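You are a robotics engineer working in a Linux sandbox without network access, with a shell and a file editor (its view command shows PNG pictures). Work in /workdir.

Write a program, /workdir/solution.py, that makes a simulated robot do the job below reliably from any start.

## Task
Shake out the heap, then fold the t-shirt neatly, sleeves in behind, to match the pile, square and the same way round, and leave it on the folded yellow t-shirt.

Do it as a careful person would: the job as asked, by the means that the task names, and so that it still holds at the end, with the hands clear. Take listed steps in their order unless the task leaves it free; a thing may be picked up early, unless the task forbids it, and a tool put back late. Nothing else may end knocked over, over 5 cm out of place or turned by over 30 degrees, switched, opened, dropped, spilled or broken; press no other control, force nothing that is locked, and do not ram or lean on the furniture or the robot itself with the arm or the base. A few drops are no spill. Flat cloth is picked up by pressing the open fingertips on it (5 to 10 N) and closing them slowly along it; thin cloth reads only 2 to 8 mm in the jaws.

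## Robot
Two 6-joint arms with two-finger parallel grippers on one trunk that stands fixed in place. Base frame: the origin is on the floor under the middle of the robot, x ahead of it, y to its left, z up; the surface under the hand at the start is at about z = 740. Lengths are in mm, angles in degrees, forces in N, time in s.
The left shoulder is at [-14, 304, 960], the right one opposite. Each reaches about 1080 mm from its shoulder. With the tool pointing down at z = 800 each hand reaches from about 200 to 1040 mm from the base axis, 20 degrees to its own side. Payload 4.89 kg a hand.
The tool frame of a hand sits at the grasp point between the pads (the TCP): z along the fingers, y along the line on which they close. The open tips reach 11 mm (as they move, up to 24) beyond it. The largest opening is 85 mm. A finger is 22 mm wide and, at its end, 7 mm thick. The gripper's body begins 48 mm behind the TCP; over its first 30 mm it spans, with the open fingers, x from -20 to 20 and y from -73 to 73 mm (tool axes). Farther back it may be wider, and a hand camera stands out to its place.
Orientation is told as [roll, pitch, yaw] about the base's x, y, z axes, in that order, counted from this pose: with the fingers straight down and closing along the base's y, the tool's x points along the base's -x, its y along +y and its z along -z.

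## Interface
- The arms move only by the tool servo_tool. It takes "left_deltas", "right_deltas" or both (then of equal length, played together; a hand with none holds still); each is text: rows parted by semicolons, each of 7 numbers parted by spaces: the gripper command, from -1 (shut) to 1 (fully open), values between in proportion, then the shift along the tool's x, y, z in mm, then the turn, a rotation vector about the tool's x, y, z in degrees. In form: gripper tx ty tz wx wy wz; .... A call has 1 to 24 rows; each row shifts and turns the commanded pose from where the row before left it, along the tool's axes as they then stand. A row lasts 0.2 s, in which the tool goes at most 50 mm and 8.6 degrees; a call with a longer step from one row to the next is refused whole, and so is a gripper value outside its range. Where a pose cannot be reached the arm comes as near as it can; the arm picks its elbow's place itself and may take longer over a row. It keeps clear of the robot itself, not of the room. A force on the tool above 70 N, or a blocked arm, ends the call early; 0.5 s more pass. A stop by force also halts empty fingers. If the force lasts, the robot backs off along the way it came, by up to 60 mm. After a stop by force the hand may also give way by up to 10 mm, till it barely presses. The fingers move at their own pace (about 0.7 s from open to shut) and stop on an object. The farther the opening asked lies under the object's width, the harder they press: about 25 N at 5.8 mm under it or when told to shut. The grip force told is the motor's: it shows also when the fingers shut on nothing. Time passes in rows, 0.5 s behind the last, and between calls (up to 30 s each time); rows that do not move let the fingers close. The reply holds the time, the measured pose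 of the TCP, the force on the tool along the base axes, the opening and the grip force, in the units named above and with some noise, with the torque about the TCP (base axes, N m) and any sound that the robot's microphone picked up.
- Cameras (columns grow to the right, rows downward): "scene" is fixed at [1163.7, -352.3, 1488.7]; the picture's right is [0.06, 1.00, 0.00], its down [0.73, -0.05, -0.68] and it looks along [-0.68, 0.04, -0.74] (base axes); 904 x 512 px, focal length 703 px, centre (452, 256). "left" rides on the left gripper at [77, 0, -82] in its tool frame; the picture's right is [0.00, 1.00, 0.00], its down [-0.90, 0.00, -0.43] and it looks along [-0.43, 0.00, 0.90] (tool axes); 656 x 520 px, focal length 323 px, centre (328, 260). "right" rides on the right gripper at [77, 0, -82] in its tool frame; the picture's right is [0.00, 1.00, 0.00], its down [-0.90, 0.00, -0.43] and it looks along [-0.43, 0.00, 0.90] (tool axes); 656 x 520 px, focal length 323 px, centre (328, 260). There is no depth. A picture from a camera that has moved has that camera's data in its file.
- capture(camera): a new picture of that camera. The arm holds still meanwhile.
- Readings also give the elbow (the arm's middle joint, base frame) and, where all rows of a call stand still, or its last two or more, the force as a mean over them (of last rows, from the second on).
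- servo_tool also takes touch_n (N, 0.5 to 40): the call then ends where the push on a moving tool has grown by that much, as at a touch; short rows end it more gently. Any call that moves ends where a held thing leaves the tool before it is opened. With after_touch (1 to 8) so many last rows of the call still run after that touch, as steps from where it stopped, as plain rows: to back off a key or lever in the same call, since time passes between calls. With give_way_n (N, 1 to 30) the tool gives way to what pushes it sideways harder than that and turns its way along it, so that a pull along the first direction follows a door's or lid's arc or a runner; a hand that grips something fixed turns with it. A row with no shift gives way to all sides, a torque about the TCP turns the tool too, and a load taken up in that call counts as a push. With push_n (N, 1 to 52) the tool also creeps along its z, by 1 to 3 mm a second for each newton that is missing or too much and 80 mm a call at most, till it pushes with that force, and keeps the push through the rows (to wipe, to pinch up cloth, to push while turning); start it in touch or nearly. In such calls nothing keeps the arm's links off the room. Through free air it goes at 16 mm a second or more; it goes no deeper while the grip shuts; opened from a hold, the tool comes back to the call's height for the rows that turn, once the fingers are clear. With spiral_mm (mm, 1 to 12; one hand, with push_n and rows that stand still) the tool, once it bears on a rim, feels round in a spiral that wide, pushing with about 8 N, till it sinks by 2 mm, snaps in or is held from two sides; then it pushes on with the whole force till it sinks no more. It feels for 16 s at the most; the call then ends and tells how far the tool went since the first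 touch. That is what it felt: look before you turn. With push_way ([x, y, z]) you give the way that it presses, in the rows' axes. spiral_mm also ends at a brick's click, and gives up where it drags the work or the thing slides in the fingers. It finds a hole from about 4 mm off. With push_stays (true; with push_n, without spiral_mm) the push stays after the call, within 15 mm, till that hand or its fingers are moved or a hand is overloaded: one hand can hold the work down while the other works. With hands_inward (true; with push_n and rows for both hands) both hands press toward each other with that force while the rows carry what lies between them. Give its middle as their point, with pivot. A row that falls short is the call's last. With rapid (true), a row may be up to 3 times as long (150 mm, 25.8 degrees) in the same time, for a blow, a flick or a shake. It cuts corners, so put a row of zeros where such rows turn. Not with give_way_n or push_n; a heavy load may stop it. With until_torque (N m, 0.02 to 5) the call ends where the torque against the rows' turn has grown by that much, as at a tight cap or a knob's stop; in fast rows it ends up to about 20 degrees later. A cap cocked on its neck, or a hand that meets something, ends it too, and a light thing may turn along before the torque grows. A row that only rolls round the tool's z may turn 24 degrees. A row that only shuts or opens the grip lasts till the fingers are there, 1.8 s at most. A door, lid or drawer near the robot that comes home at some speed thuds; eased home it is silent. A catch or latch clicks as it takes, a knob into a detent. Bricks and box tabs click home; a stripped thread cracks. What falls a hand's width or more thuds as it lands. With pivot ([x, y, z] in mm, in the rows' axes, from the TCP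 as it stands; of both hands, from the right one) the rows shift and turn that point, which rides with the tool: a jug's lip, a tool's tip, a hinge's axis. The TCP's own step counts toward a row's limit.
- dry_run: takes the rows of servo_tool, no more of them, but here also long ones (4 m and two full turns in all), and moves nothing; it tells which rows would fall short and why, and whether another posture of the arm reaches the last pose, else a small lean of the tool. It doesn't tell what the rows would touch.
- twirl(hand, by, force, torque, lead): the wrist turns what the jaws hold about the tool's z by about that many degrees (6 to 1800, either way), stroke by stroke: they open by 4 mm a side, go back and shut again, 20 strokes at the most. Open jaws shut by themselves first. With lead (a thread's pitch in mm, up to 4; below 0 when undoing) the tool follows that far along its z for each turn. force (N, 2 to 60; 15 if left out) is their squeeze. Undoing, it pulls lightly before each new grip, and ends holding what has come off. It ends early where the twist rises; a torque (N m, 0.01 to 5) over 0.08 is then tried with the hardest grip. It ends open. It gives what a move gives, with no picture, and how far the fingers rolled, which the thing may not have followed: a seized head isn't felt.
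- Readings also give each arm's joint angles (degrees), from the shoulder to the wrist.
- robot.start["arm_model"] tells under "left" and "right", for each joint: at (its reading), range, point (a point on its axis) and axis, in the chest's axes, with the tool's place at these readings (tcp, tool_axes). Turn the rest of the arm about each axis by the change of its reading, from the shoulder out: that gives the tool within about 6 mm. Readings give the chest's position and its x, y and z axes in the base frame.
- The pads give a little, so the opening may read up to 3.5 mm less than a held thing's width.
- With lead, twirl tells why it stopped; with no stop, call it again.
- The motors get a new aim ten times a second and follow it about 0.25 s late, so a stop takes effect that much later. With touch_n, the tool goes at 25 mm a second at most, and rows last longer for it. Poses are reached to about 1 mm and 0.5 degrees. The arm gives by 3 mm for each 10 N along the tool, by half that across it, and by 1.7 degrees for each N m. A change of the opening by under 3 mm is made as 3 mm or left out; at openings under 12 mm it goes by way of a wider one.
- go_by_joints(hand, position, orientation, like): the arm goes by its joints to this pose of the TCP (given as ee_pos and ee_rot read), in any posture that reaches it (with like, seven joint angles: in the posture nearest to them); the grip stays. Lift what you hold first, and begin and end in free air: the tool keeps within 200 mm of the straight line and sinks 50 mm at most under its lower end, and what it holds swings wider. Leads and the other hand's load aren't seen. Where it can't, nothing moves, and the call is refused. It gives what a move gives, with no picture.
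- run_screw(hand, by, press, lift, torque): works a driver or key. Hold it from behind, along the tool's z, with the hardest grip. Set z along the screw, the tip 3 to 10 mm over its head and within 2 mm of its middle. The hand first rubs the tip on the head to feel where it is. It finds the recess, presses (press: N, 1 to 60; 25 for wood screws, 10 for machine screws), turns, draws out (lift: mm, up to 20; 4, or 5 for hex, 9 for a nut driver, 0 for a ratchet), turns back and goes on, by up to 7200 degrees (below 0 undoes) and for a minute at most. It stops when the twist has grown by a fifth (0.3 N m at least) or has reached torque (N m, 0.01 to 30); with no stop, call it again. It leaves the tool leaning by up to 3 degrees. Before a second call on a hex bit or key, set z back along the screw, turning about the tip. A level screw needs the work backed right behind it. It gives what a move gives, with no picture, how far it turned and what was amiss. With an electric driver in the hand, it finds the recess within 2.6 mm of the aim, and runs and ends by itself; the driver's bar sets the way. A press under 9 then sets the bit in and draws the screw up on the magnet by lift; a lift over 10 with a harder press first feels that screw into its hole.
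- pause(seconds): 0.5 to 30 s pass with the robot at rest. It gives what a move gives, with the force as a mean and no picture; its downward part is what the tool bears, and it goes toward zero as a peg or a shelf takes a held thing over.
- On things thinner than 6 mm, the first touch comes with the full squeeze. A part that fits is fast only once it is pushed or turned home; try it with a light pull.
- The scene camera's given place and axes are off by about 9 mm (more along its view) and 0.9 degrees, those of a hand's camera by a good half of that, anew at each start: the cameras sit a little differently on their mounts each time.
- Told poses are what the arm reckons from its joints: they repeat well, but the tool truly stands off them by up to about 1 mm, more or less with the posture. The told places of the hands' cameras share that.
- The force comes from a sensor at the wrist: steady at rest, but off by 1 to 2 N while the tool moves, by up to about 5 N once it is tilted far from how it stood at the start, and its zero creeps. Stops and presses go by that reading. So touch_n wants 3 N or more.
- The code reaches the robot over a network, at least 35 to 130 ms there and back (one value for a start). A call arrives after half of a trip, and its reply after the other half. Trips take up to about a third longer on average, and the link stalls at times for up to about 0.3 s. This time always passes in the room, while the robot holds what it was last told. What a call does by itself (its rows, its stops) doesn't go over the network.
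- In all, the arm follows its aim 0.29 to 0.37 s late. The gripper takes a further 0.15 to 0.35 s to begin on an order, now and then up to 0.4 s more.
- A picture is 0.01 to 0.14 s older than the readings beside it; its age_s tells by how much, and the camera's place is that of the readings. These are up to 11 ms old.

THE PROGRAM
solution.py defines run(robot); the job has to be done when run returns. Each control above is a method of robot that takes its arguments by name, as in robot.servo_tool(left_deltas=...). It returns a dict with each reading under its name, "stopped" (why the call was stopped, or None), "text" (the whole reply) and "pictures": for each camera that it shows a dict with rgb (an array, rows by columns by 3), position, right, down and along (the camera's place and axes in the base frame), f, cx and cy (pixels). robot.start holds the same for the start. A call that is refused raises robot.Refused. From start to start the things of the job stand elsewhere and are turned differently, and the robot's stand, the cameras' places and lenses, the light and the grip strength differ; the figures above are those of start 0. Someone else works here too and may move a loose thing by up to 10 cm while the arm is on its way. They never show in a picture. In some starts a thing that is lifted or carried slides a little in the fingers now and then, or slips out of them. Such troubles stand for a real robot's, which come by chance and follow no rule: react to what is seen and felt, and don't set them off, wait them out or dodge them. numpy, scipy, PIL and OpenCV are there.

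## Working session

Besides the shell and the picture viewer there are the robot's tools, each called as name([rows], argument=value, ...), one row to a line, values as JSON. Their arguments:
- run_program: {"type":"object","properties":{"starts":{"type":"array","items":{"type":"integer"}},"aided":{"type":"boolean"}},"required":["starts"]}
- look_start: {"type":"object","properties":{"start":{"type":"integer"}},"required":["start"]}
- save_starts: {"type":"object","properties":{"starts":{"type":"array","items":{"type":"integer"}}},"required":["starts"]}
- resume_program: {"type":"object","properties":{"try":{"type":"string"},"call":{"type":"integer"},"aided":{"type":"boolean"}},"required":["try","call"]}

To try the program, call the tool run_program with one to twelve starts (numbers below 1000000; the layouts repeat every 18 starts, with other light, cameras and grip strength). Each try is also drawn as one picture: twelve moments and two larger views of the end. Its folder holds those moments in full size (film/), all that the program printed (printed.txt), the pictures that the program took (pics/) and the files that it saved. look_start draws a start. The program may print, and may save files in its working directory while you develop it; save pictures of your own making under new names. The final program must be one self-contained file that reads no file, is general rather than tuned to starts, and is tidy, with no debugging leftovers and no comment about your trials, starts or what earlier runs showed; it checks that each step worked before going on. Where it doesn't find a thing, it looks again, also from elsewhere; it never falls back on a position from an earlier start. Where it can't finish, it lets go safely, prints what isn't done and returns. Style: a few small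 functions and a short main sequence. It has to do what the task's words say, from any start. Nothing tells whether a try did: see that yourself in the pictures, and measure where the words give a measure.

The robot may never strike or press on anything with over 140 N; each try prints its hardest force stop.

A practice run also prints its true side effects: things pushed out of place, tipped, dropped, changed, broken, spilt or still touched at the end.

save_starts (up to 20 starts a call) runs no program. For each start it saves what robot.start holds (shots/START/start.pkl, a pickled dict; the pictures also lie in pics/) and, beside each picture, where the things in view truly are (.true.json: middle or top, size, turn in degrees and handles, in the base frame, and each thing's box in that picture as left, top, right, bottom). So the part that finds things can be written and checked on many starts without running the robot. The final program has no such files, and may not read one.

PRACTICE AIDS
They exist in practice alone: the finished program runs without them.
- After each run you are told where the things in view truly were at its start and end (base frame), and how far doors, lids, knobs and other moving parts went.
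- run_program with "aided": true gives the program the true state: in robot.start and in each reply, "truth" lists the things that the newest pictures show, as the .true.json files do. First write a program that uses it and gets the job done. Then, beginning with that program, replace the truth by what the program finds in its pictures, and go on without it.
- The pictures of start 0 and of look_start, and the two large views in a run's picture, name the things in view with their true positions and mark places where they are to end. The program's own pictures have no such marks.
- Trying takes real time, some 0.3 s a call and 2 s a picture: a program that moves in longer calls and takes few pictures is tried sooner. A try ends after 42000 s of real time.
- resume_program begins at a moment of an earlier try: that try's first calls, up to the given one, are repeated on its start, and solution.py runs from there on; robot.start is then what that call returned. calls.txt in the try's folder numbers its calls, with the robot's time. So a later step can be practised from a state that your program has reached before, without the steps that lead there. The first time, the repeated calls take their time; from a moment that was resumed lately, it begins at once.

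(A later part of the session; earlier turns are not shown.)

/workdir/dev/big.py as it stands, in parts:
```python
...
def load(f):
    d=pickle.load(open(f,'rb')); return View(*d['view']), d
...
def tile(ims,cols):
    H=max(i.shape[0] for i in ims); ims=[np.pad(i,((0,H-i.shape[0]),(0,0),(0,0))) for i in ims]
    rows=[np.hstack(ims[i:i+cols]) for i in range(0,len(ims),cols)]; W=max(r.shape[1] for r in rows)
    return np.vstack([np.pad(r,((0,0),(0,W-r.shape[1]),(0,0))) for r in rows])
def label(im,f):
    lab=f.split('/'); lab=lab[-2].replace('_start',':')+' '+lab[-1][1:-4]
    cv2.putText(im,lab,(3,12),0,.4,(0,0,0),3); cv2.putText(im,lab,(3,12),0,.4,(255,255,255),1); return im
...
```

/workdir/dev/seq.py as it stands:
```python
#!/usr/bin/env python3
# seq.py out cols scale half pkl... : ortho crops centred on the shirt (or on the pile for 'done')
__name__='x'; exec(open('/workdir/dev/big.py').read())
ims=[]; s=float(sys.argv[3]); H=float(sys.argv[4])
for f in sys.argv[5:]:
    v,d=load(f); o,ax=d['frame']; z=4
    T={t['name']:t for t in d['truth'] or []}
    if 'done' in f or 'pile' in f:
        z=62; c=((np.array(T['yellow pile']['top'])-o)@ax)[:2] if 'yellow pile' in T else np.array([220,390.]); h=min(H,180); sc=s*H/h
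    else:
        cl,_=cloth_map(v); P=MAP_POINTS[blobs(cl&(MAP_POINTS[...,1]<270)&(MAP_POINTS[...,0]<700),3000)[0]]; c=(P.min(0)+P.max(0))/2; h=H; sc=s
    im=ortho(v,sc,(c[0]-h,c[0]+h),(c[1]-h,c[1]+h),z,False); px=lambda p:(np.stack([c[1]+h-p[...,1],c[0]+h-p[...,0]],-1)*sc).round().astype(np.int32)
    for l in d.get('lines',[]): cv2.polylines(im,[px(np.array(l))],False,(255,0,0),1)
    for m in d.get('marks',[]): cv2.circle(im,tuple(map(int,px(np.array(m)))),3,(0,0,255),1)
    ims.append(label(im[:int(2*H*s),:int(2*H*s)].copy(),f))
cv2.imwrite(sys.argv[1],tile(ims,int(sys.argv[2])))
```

View /workdir/dev/v.png

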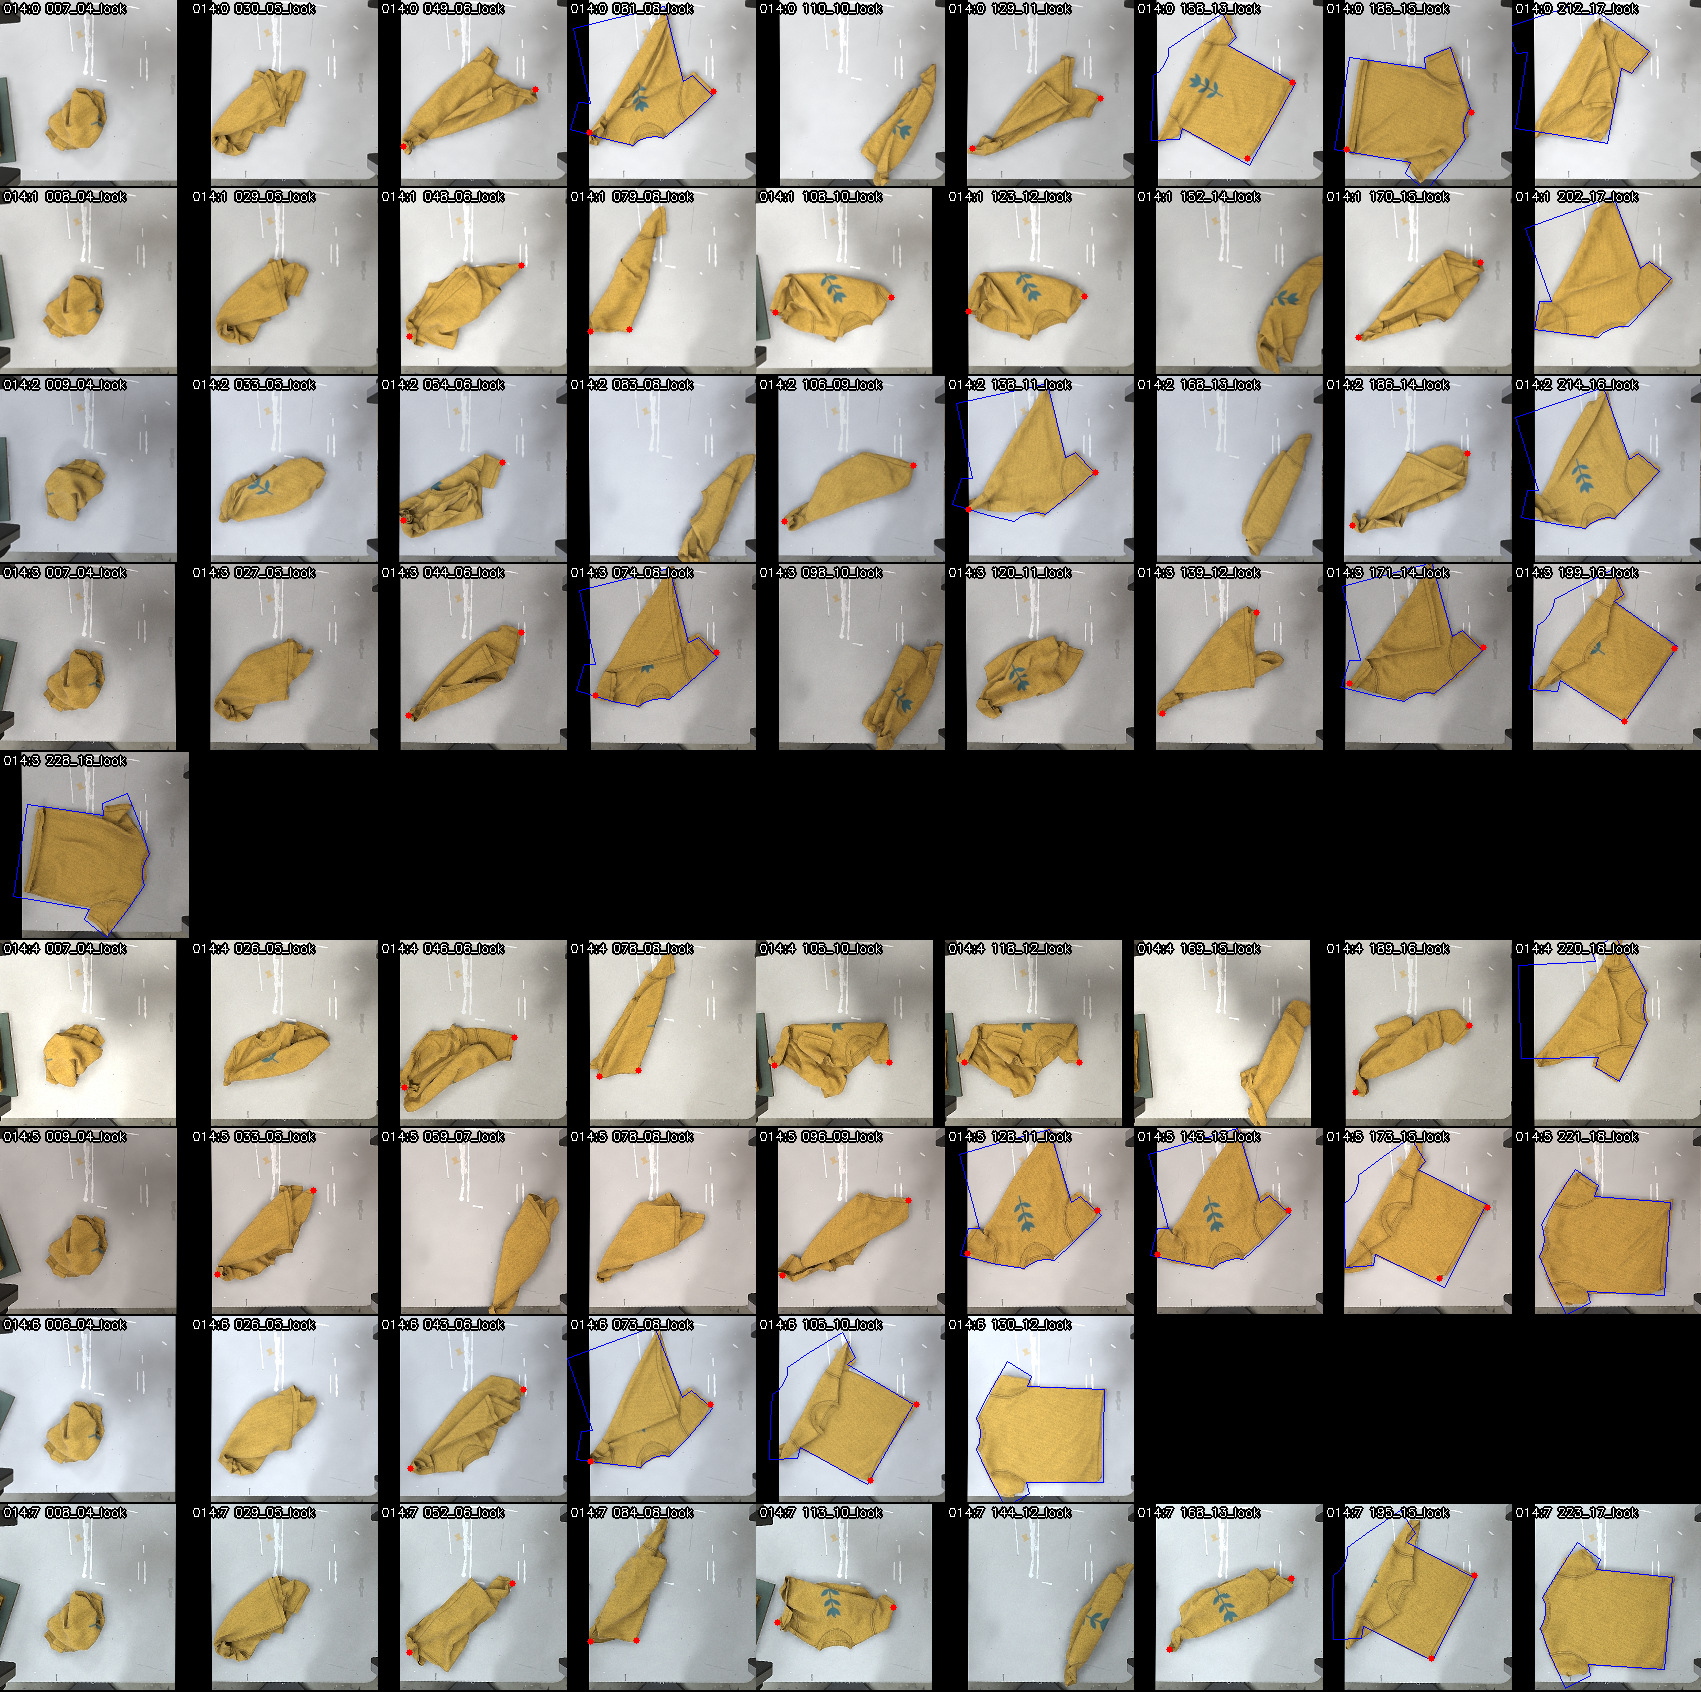

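```bash
cd /workdir && python3 dev/seq.py dev/v.png 7 0.5 245 $(for s in 5 6 7; do ls runs/014_start$s/k*.pkl | grep -E "sleeve|hem|any|slide|strip|packet" | head -7; done); for s in 5 6 7; do grep -E "^(fold |lane|config|draw |packet)" runs/014_start$s/log.txt | cut -c1-150; done
```

```text
lane 5 {'order': ['sleeve', 'hem', 'any'], 'dv': 0, 'short': 8, 'tilt': 15, 'wipe': 30, 'rise': 110}
config P
fold -1 sleeve [-209.  308.] excess 118
fold -1 hem [-138.   50.] excess 56
fold -1 any [-101.  139.] excess 13
fold 1 sleeve [236. 311.] excess 145
fold 1 hem [106.   9.] excess 25
fold 1 any [110.  71.] excess 26
draw 122.25950222618502 goals [array([ 91., -65.]), array([227.3, -61.2])]
lane 6 {'order': ['sleeve', 'hem', 'any'], 'dv': 25, 'short': 8, 'tilt': 40, 'wipe': 0, 'rise': 140}
config P
fold 1 sleeve [192. 305.] excess 101
fold 1 hem [152.  56.] excess 70
fold 1 any [ 97. 373.] excess 6
fold -1 sleeve [-208.  307.] excess 117
fold -1 hem [-146.   63.] excess 63
fold -1 any [-109.  361.] excess 18
draw 121.47428620411807 goals [array([ 76.8, -65.1]), array([242.6, -72.8])]
packet 199.197127210819 211.6372773635938 side 1.0 front up True
lane 7 {'order': ['hem', 'sleeve', 'any'], 'dv': 0, 'short': 8, 'tilt': 40, 'wipe': 30, 'rise': 140}
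config P
fold -1 hem [-153.   31.] excess 72
fold -1 sleeve [-185.  299.] excess 94
fold -1 any [-105.  157.] excess 16
fold 1 hem [150.  17.] excess 69
fold 1 sleeve [210. 285.] excess 119
fold 1 any [ 93. 102.] excess 8
draw 109.39830607762806 goals [array([ 74.1, -65.4]), array([208.4, -87.4])]
packet 198.22548768829853 209.12638086375605 side 1.0 front up True
```

View /workdir/dev/v.png

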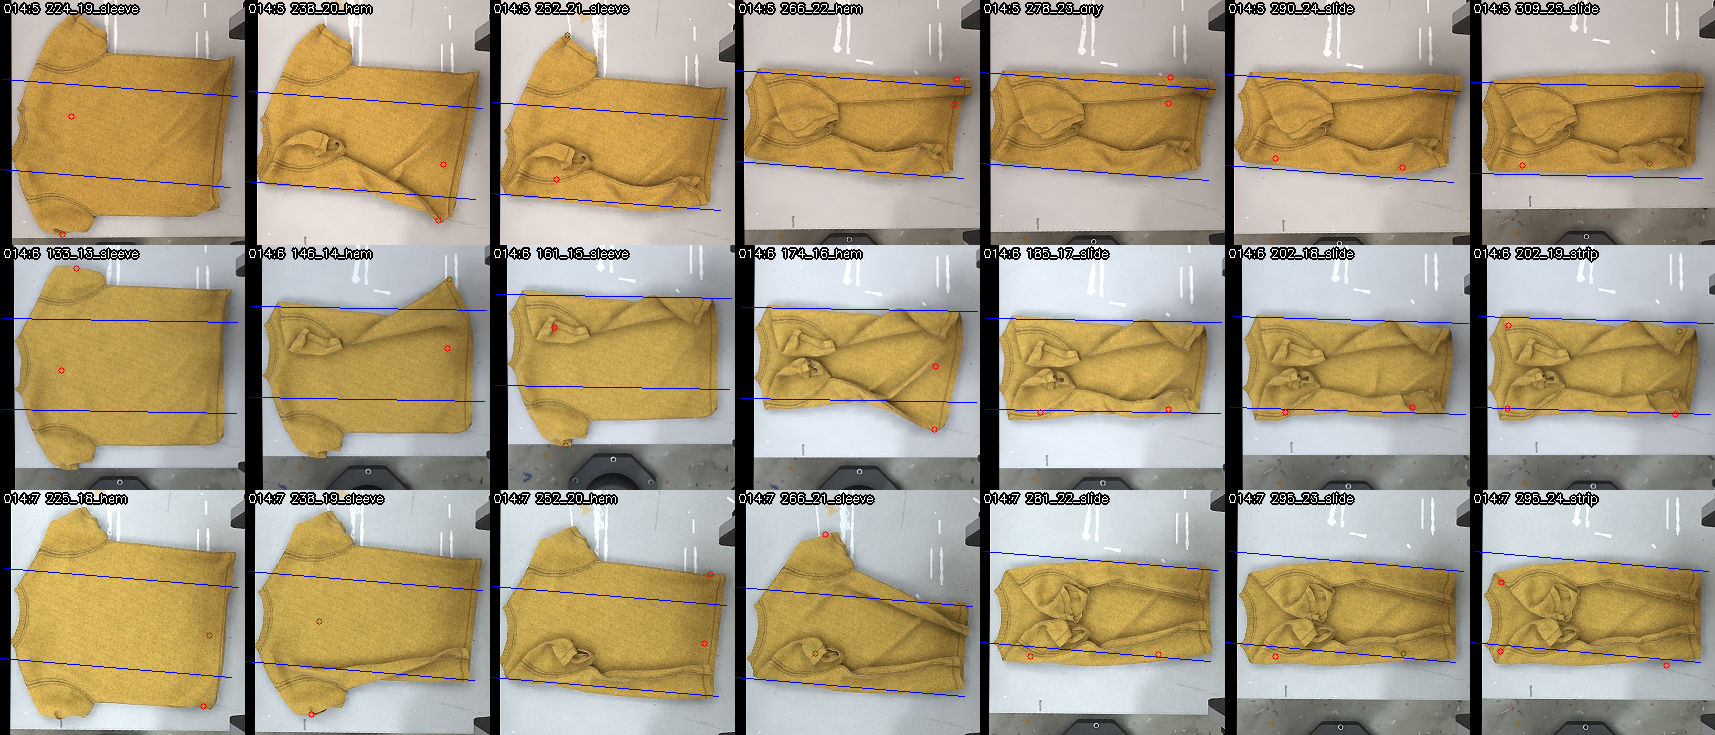

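```bash
cd /workdir && cat > /tmp/s.py <<'EOF'
import sys,glob
__name__='x'; exec(open('/workdir/dev/big.py').read())
ims=[]
for pat in ('*01_survey','*02_pile','*04_look'):
    for s in range(8):
        f=glob.glob(f'runs/014_start{s}/k{pat}.pkl')[0]; ims.append(cv2.resize(load(f)[0].rgb[...,::-1],None,fx=.32,fy=.32,interpolation=cv2.INTER_AREA))
for s in range(16):
    st=pickle.load(open(f'shots/{s}/start.pkl','rb')); ims.append(cv2.resize(st['pictures']['right']['rgb'][...,::-1],None,fx=.32,fy=.32,interpolation=cv2.INTER_AREA))
cv2.imwrite('dev/v.png',tile(ims,8))
EOF
python3 /tmp/s.py
```

```text
(no output)
```

View /workdir/dev/v.png

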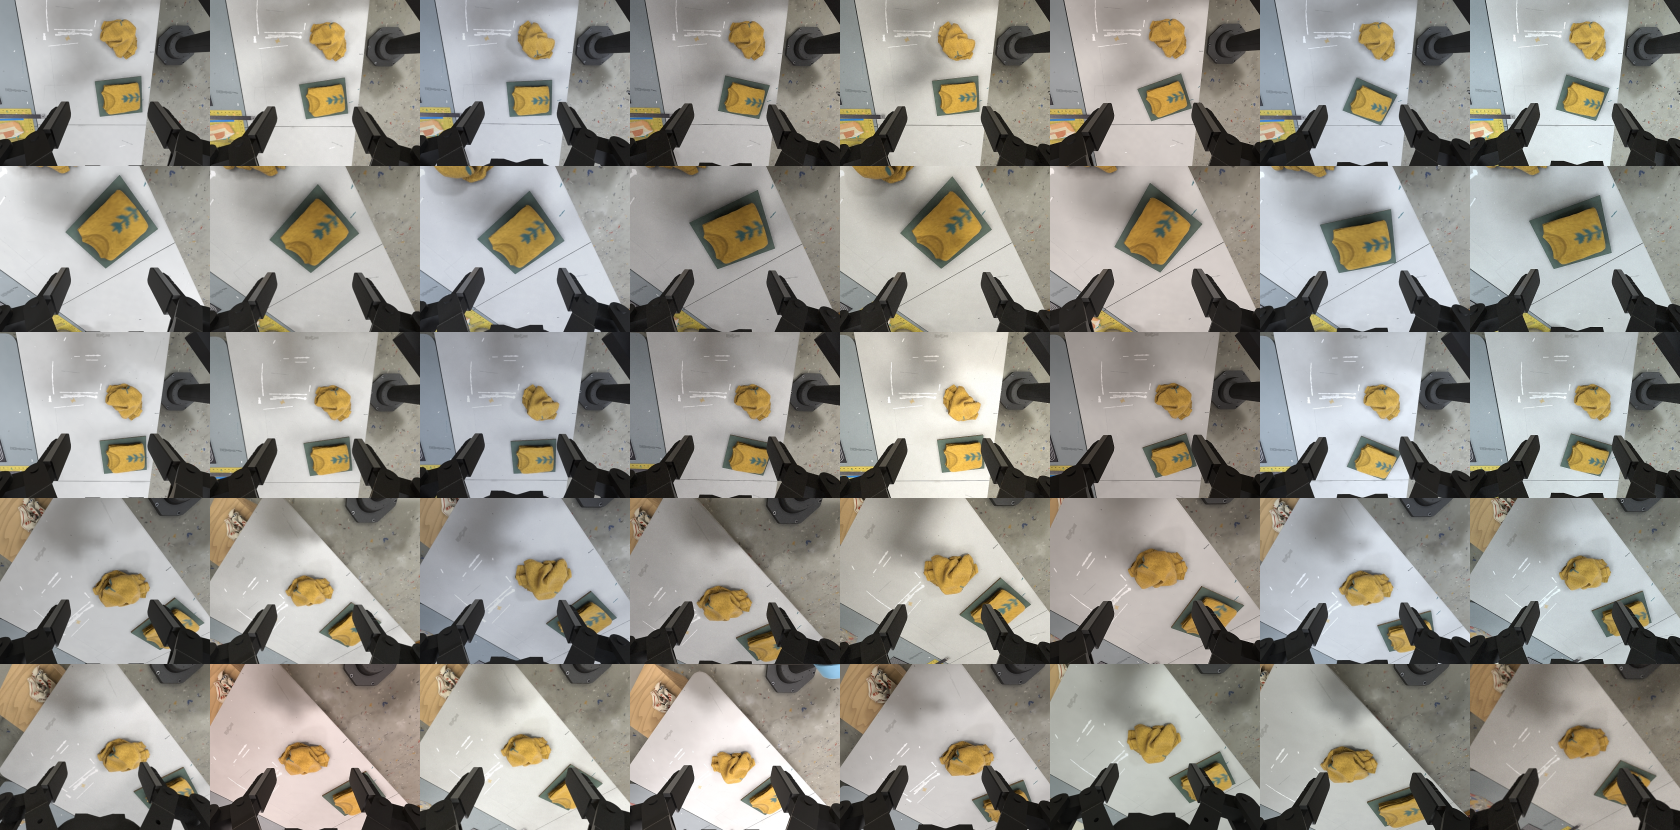

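```bash
cd /workdir && grep -v "changed by as much" runs/014_start5/log.txt | grep -A4 "^draw " | cut -c1-200; grep -B1 "^draw " runs/014_start5/log.txt | head -3 | cut -c1-200; grep TRUE runs/014_start5/log.txt | tail -1; cat > /tmp/s.py <<'EOF'
import sys,glob
__name__='x'; exec(open('/workdir/dev/big.py').read())
np.set_printoptions(precision=2,suppress=True,linewidth=200)
def wb(rgb):
    im=cv2.GaussianBlur(rgb.astype(np.float32),(0,0),.7)+1; m=im.min(-1); w=im[m>=np.percentile(m,70)].mean(0); return im/w,w
def stats(tag,rgb):
    im,w=wb(rgb); r,g,b=np.moveaxis(im,-1,0)
    y=ndimage.binary_erosion((b<.72*g)&(g<r)&(r>.15),iterations=3); lab,n=ndimage.label(y); 
    ks=[k for k in range(1,n+1) if (lab==k).sum()>2000 and np.median((b/g)[lab==k])<.62]; y=np.isin(lab,ks)
    t=ndimage.binary_erosion((r<.9*g)&(b>.7*g)&(g>.15),iterations=2); inside=ndimage.binary_fill_holes(ndimage.binary_closing(y,iterations=12))
    P=lambda v,m:np.percentile(v[m],[1,50,99]) if m.sum() else None
    print(tag,np.round(w),'Y b/g',P(b/g,y),'g/r',P(g/r,y),'| print r/g',P(r/g,t&inside),'| board r/g',P(r/g,t&~inside),'g',P(g,t&~inside))
for s in range(8): stats(s,load(glob.glob(f'runs/014_start{s}/k*02_pile.pkl')[0])[0].rgb)
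for s in (9,11,13,15,16,17): stats(s,pickle.load(open(f'shots/{s}/start.pkl','rb'))['pictures']['right']['rgb'])
EOF
python3 /tmp/s.py
```

```text
draw 122.25950222618502 goals [array([ 91., -65.]), array([227.3, -61.2])]
touch          #162 t=315.8 wall=5136 | l [ 87. 174.  29.] F[0.2 0.5 2. ] w40.0 | r [231. 165.  26.] F[-0.1  0.1  2.5] w40.3
pinched        #163 t=317.6 wall=5165 | l [ 87. 174.  30.] F[-0.   1.1  3.6] w3.2 | r [231. 164.  27.] F[-0.4 -1.1  5.2] w0.0
Traceback (most recent call last):
  File "solution.py", line 903, in run
pinched        #154 t=302.1 wall=5029 | l [134. 124.  30.] F[-0.1  0.2  3.6] w3.5 | r [ 126. -137.   27.] F[-0.1  0.2  6.7] w3.5
draw 122.25950222618502 goals [array([ 91., -65.]), array([227.3, -61.2])]
      TRUE hem [[268.0, -247.0, 9.0], [165.0, -189.0, 19.0]] slv [[206.0, 49.0, 19.0], [195.0, 83.0, 18.0]] neck [218.0, 175.0, 1.0] open 0.53 top 31 
0 [225. 226. 228.] Y b/g [0.43 0.45 0.55] g/r [0.76 0.79 0.83] | print r/g [0.65 0.71 0.84] | board r/g [0.84 0.87 0.89] g [0.23 0.41 0.53]
1 [202. 202. 199.] Y b/g [0.41 0.44 0.6 ] g/r [0.75 0.78 0.91] | print r/g [0.65 0.71 0.85] | board r/g [0.84 0.87 0.89] g [0.22 0.41 0.53]
2 [209. 214. 223.] Y b/g [0.43 0.47 0.61] g/r [0.75 0.79 0.91] | print r/g [0.65 0.71 0.84] | board r/g [0.83 0.86 0.89] g [0.21 0.4  0.55]
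3 [170. 168. 167.] Y b/g [0.4  0.43 0.61] g/r [0.75 0.77 0.91] | print r/g [0.63 0.71 0.84] | board r/g [0.82 0.86 0.89] g [0.18 0.4  0.54]
4 [213. 211. 203.] Y b/g [0.41 0.44 0.59] g/r [0.75 0.78 0.91] | print r/g [0.64 0.71 0.84] | board r/g [0.83 0.87 0.89] g [0.21 0.45 0.55]
5 [212. 204. 199.] Y b/g [0.42 0.45 0.59] g/r [0.75 0.78 0.91] | print r/g [0.65 0.71 0.84] | board r/g [0.85 0.87 0.9 ] g [0.21 0.4  0.54]
6 [212. 220. 229.] Y b/g [0.44 0.45 0.53] g/r [0.77 0.79 0.82] | print r/g [0.65 0.7  0.79] | board r/g [0.84 0.87 0.89] g [0.17 0.41 0.54]
7 [201. 210. 213.] Y b/g [0.42 0.45 0.53] g/r [0.75 0.78 0.82] | print r/g [0.65 0.7  0.79] | board r/g [0.81 0.86 0.89] g [0.18 0.4  0.53]
9 [231. 212. 206.] Y b/g [0.27 0.51 0.66] g/r [0.68 0.8  0.84] | print r/g None | board r/g [0.85 0.87 0.89] g [0.36 0.49 0.56]
11 [246. 241. 239.] Y b/g [0.28 0.51 0.62] g/r [0.67 0.8  0.85] | print r/g [0.75 0.77 0.81] | board r/g [0.72 0.75 0.89] g [0.41 0.72 0.87]
13 [194. 198. 191.] Y b/g [0.37 0.49 0.59] g/r [0.73 0.8  0.82] | print r/g None | board r/g [0.77 0.86 0.88] g [0.28 0.48 0.61]
15 [183. 177. 169.] Y b/g [0.32 0.49 0.62] g/r [0.72 0.8  0.83] | print r/g None | board r/g [0.83 0.86 0.89] g [0.31 0.45 0.54]
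16 [216. 208. 197.] Y b/g [0.29 0.5  0.63] g/r [0.72 0.8  0.83] | print r/g None | board r/g [0.84 0.86 0.89] g [0.37 0.48 0.56]
17 [224. 214. 205.] Y b/g [0.23 0.51 0.65] g/r [0.68 0.81 0.84] | print r/g [0.76 0.78 0.83] | board r/g [0.85 0.87 0.88] g [0.31 0.48 0.59]
```

```bash
cd /workdir && cat > dev/chain.py <<'EOF'
import numpy as np, itertools
def sim(paths,L=205,tau=(.1,.1),drag=1.,N=12,Lb=25,dt=.001,T=None,mu=.6):
    """paths: (B,rows+1,2) of s,z; returns final chains"""
    B,R,_=paths.shape; l=L/N; h=paths[:,0].copy(); h1=h.copy()
    x=h[:,None]+np.c_[np.zeros(N+1),-l*np.arange(N+1)]; v=np.zeros_like(x); kb=9810*Lb**3/l**4; first=np.full(B,np.nan)
    for i in range(int(((R-1)*.2+.8)/dt)):
        t=min(i*dt/.2,R-1-1e-6); k=int(t); aim=paths[:,k]+(paths[:,k+1]-paths[:,k])*(t-k)
        h1+=(aim-h1)*dt/tau[0]; h+=(h1-h)*dt/tau[1]
        c=x[:,:-2]-2*x[:,1:-1]+x[:,2:]; acc=np.zeros_like(x); acc[:,:-2]-=kb*c; acc[:,1:-1]+=2*kb*c; acc[:,2:]-=kb*c
        acc[...,1]-=9810; v+=(acc-drag*v)*dt; p=x+v*dt; p[:,0]=h
        for _ in range(6):
            for o in (0,1):
                a,b=p[:,o:-1:2],p[:,o+1::2]; d=b-a; n=np.linalg.norm(d,axis=-1,keepdims=True); e=d*(1-l/n)/2; a+=e; b-=e; p[:,0]=h
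        pen=np.maximum(3-p[...,1],0); p[...,1]+=pen; dx=p[...,0]-x[...,0]; p[...,0]-=np.clip(dx,-mu*pen,mu*pen)
        first=np.where(np.isnan(first)&(pen[:,-1]>0),p[:,-1,0],first)
        v=(p-x)/dt; x=p
    return x,first
def path(stops,n=12):
    out=[np.array(stops[0][:2],float)]
    for s,z,r in stops[1:]:
        a=out[-1]; out+=[a+(np.array([s,z])-a)*(k+1)/r for k in range(r)]
    return np.array(out+[out[-1]]*(n+1-len(out)))
if __name__=='__main__':
  np.set_printoptions(linewidth=200,suppress=True); H=235; fin=-91
  D={
  'now':lambda f,e:[(f,H,0),(f-150,H,2),(f,H,2),((f+e)/2,H-110,1),(e,40,1)],
  'down':lambda f,e:[(f,H,0),(f-150,H,2),(f,H,2),(f,H-110,1),(e,40,1)],
  'fast':lambda f,e:[(f,H,0),(f-150,H,2),(f,H,2),((f+e)/2,H-140,1),(e,30,1)],
  'slow':lambda f,e:[(f,H,0),(f-150,H,2),(f,H,2),((f+e)/2,H-60,1),(e,40,1)],
  'D200':lambda f,e:[(f,H,0),(f-200,H,2),(f,H,2),((f+e)/2,H-110,1),(e,40,1)],
  'D200s':lambda f,e:[(f,H,0),(f-200,H,2),(f,H,2),((f+e)/2,H-60,1),(e,40,1)],
  'D100':lambda f,e:[(f,H,0),(f-100,H,2),(f,H,2),((f+e)/2,H-110,1),(e,40,1)],
  'wait':lambda f,e:[(f,H,0),(f-150,H,2),(f,H,2),(f,H,1),((f+e)/2,H-130,1),(e,30,1)],
  'three':lambda f,e:[(f-150,H,0),(f,H,2),(f-150,H,2),(f,H,2),((f+e)/2,H-110,1),(e,40,1)],
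  'sharp':lambda f,e:[(f,H,0),(f-145,H,1),(f-145,H,1),(f,H,1),(f,H-20,1),((f+e)/2,H-150,1),(e,30,1)],
  }
  for f in (60,-10):
    e=max(f-90,fin+15); P=np.array([path(d(f,e)+[(fin,20,3)]) for d in D.values()]); res=[]
    for tau,drag in itertools.product(((.1,.1),(.2,.02),(.06,.06)),(.5,3)):
        x,first=sim(P,tau=tau,drag=drag); res.append((x[:,-1,0],first))
    res=np.array(res); print('far',f)
    for k,n in enumerate(D): print('%6s'%n,'tip',np.round(res[:,0,k]),'first',np.round(res[:,1,k]))
EOF
time python3 dev/chain.py
```

```text
far 60
   now tip [111. -26. 111. -26. 111.   9.] first [163.  12. 145.  12. 168.  30.]
  down tip [ 77. -26.  77. -26. 111.   9.] first [ 82.  14.  78.  13. 207.  32.]
  fast tip [ 43. -26.  43. -26. 111. -26.] first [ 48.  -2.  51.  -0. 187.  17.]
  slow tip [111.  43. 111.  43. 111. 111.] first [154.  67. 143.  63. 152. 133.]
  D200 tip [111. -26. 111. -26. 111.   9.] first [166.  -3. 156.  -3. 156.  19.]
 D200s tip [111.  43. 111.  77. 111. 111.] first [152.  79. 147.  73. 142. 155.]
  D100 tip [ 43.   9.  43.   9. 111.   9.] first [ 77.  27.  74.  28. 135.  41.]
  wait tip [111. 111. 106. 110. 111. 111.] first [158. 130. 146. 113. 165. 157.]
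 three tip [111. -26. 111. -25. 111.   9.] first [172.   5. 162.   7. 170.  22.]
 sharp tip [111.   9. 111.  43. 111. 111.] first [188.  69. 178.  75. 186. 168.]
far -10
   now tip [ 82. -45.  44. -50.  90. -26.] first [ 97. -58.  32. -58. 116. -39.]
  down tip [ 33. -43.  21. -60.  94. -28.] first [ 12. -56.   8. -57. 139. -38.]
  fast tip [ -1. -60.  -7. -62. 103. -40.] first [-23. -71. -20. -70.  50. -53.]
  slow tip [ 73.  -6.  62. -10.  87.  45.] first [ 97.  -8.  83. -11. 102.  38.]
  D200 tip [ 85. -46.  73. -54.  94. -14.] first [111. -72.  97. -73. 106. -50.]
 D200s tip [76.  2. 64. -2. 91. 91.] first [100.  -5.  91.  -7.  95.  92.]
  D100 tip [ 14. -41.   9. -42.  62. -27.] first [  5. -43.   2. -42.  52. -29.]
  wait tip [58. 61. 48. 42. 74. 84.] first [ 94.  61.  80.  43. 104.  89.]
 three tip [ 81. -45.  69. -51.  97. -26.] first [116. -64. 103. -62. 121. -47.]
 sharp tip [ 82.   3.  66.  13. 101. 107.] first [127.  -2. 114.   4. 131.  97.]
real	0m6.864s
user	0m6.955s
sys	0m0.012s
```

```bash
cd /workdir && cat > /tmp/opt.py <<'EOF'
import sys; sys.path.insert(0,'/workdir/dev'); from chain import *
np.set_printoptions(linewidth=200,suppress=True); H=235; fin=-91; f=float(sys.argv[1]); rng=np.random.default_rng(0)
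MODELS=[(205,(.1,.1),.3),(205,(.1,.1),1.5),(205,(.06,.06),.3),(205,(.16,.04),.8),(160,(.1,.1),.5),(160,(.06,.06),1.)]
mean=np.array([(-75,H),(-150,H),(-75,H),(0,H),(0,H-30),(-40,120),(-65,40)],float)+(f,0); sd=np.full(mean.shape,30.)
def build(X):
    X=X.copy(); X[...,0]=np.clip(X[...,0],f-190,f); X[...,1]=np.clip(X[...,1],35,330); X[:,:3,1]=np.maximum(X[:,:3,1],H-10); X[:,-1,1]=np.minimum(X[:,-1,1],60); X[:,-2:,0]=np.maximum(X[:,-2:,0],fin+8); B=len(X)
    return X,np.concatenate([np.tile([f,H],(B,1,1)),X,(X[:,-1:]+(fin,20))/2,np.tile([fin,20.],(B,1,1))],1)
for it in range(9):
    X,P=build(np.r_[mean[None],mean+sd*rng.normal(size=(160,*mean.shape))]); V=np.diff(P,axis=1)
    cost=.04*np.abs(np.diff(V,axis=1)).sum((1,2))+np.maximum(np.linalg.norm(V,axis=-1)-135,0).sum(1)+np.maximum(abs(V[...,0])-85,0).sum(1); out=[]
    for L,tau,drag in MODELS:
        x,first=sim(P,L,tau,drag,dt=.002); first=np.nan_to_num(first,nan=-100); full=fin+L
        cost+=(full-x[:,-1,0])*.5+.15*np.maximum(full+15-first,0); out.append((round(x[0,-1,0]-full),round(first[0]-full)))
    e=np.argsort(cost)[:16]
    if it in(0,8): print(f,it,round(cost[0]),out,np.round(X[0]-(f,0)).tolist())
    mean=X[e].mean(0); sd=.5*sd+.5*X[e].std(0)+1
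EOF
(OMP_NUM_THREADS=1 python3 /tmp/opt.py -10 & OMP_NUM_THREADS=1 python3 /tmp/opt.py 40; wait)
```

```text
40.0 0 98 [(-21, 25), (-4, 18), (-15, 30), (-16, 19), (-49, -30), (-36, -8)] [[-75.0, 235.0], [-150.0, 235.0], [-75.0, 235.0], [0.0, 235.0], [0.0, 205.0], [-40.0, 120.0], [-65.0, 40.0]]
40.0 8 29 [(-3, 43), (-3, 7), (-3, 65), (-2, 25), (-3, 12), (-3, 36)] [[-61.0, 241.0], [-132.0, 253.0], [-72.0, 265.0], [-2.0, 245.0], [-3.0, 191.0], [-8.0, 83.0], [-37.0, 43.0]]
-10.0 0 288 [(-71, -25), (-54, -32), (-65, -20), (-66, -31), (-99, -80), (-86, -58)] [[-75.0, 235.0], [-150.0, 235.0], [-75.0, 235.0], [0.0, 235.0], [0.0, 205.0], [-40.0, 120.0], [-65.0, 40.0]]
-10.0 8 60 [(-3, 18), (-9, -28), (-3, 41), (-3, -1), (-21, -8), (-3, 18)] [[-76.0, 245.0], [-156.0, 247.0], [-81.0, 297.0], [-1.0, 234.0], [-2.0, 183.0], [-3.0, 51.0], [-35.0, 44.0]]
```

```bash
cd /workdir && cat > /tmp/o2.py <<'EOF'
import sys; sys.path.insert(0,'/workdir/dev'); from chain import *
np.set_printoptions(linewidth=200,suppress=True); H=235; fin=-91
D={'now':[(-75,235),(-150,235),(-75,235),(0,235),(-40,125),(-70,40),(-70,40)],
'opt':[(-75,245),(-150,250),(-78,285),(0,238),(0,185),(-3,60),(-35,43)],
'flat':[(-75,245),(-150,255),(-75,255),(0,245),(0,190),(-3,65),(-35,43)],
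'late':[(-75,245),(-150,250),(-78,275),(0,245),(0,205),(-3,80),(-35,43)],
'early':[(-75,245),(-150,250),(-78,275),(0,240),(0,160),(-3,50),(-35,43)],
'small':[(-55,245),(-110,250),(-55,265),(0,240),(0,185),(-3,65),(-35,43)]}
for f in (-20,30):
    P=np.array([[(f,H),*(np.array(d)+(f,0)),((f-35+fin)/2,30),(fin,20)] for d in D.values()],float); res=[]
    for L,tau,drag in [(205,(.1,.1),.3),(205,(.1,.1),1.5),(205,(.1,.1),3),(205,(.06,.06),.3),(205,(.03,.03),.5),(205,(.2,.03),.8),(160,(.1,.1),.5),(160,(.06,.06),1.)]:
        x,first=sim(P,L,tau,drag); res.append((x[:,-1,0]-fin-L,first-fin-L))
    res=np.array(res); print(f)
    for k,n in enumerate(D): print('%6s'%n,'tip',np.round(res[:,0,k]),'first',np.round(res[:,1,k]))
EOF
python3 /tmp/o2.py
```

```text
-20
   now tip [ -50. -137. -170.  -39.  -38. -119.  -67.  -47.] first [ -23. -154. -182.  -19.  -20. -125.  -38.  -34.]
   opt tip [ -12.  -22. -140.   -3.   -3.  -30.  -39.   -8.] first [   3.  -36. -113.   25.   33.  -31.  -26.   -1.]
  flat tip [ -18.  -26. -105.   -3.   -3.  -36.  -48.  -20.] first [  -1.  -35. -101.   16.   24.  -34.  -35.  -11.]
  late tip [-26. -27. -55.  -4.  -3. -40. -59. -28.] first [ -4. -29. -81.  13.  21. -33. -45. -15.]
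 early tip [  -5. -105. -174.   -3.   -3.  -29.  -29.   -4.] first [   2.  -89. -147.   26.   34.  -45.  -17.    3.]
 small tip [ -25.  -70. -140.   -6.   -4.  -71.  -47.  -26.] first [ -26.  -73. -119.    3.   10.  -62.  -44.  -22.]
30
   now tip [  -3. -105. -139.   -3.   -4.  -71.  -17.   -3.] first [  27. -104. -132.   31.   30.  -75.   12.   16.]
   opt tip [  -3.   -3. -139.   -3.   -3.   -2.   -3.   -3.] first [ 53.  14. -63.  75.  83.  19.  24.  49.]
  flat tip [  -3.   -3. -105.   -3.   -3.   -2.   -3.   -3.] first [ 49.  15. -51.  66.  74.  16.  15.  39.]
  late tip [-3. -3. -4. -3. -4. -2. -9. -3.] first [ 46.  21. -31.  63.  71.  17.   5.  35.]
 early tip [  -3. -105. -174.   -3.   -3.   -2.   -3.   -3.] first [ 52. -39. -97.  76.  84.   5.  33.  53.]
 small tip [  -3.  -37. -139.   -3.   -4.  -21.   -3.   -3.] first [ 24. -23. -69.  53.  60. -12.   6.  28.]
```

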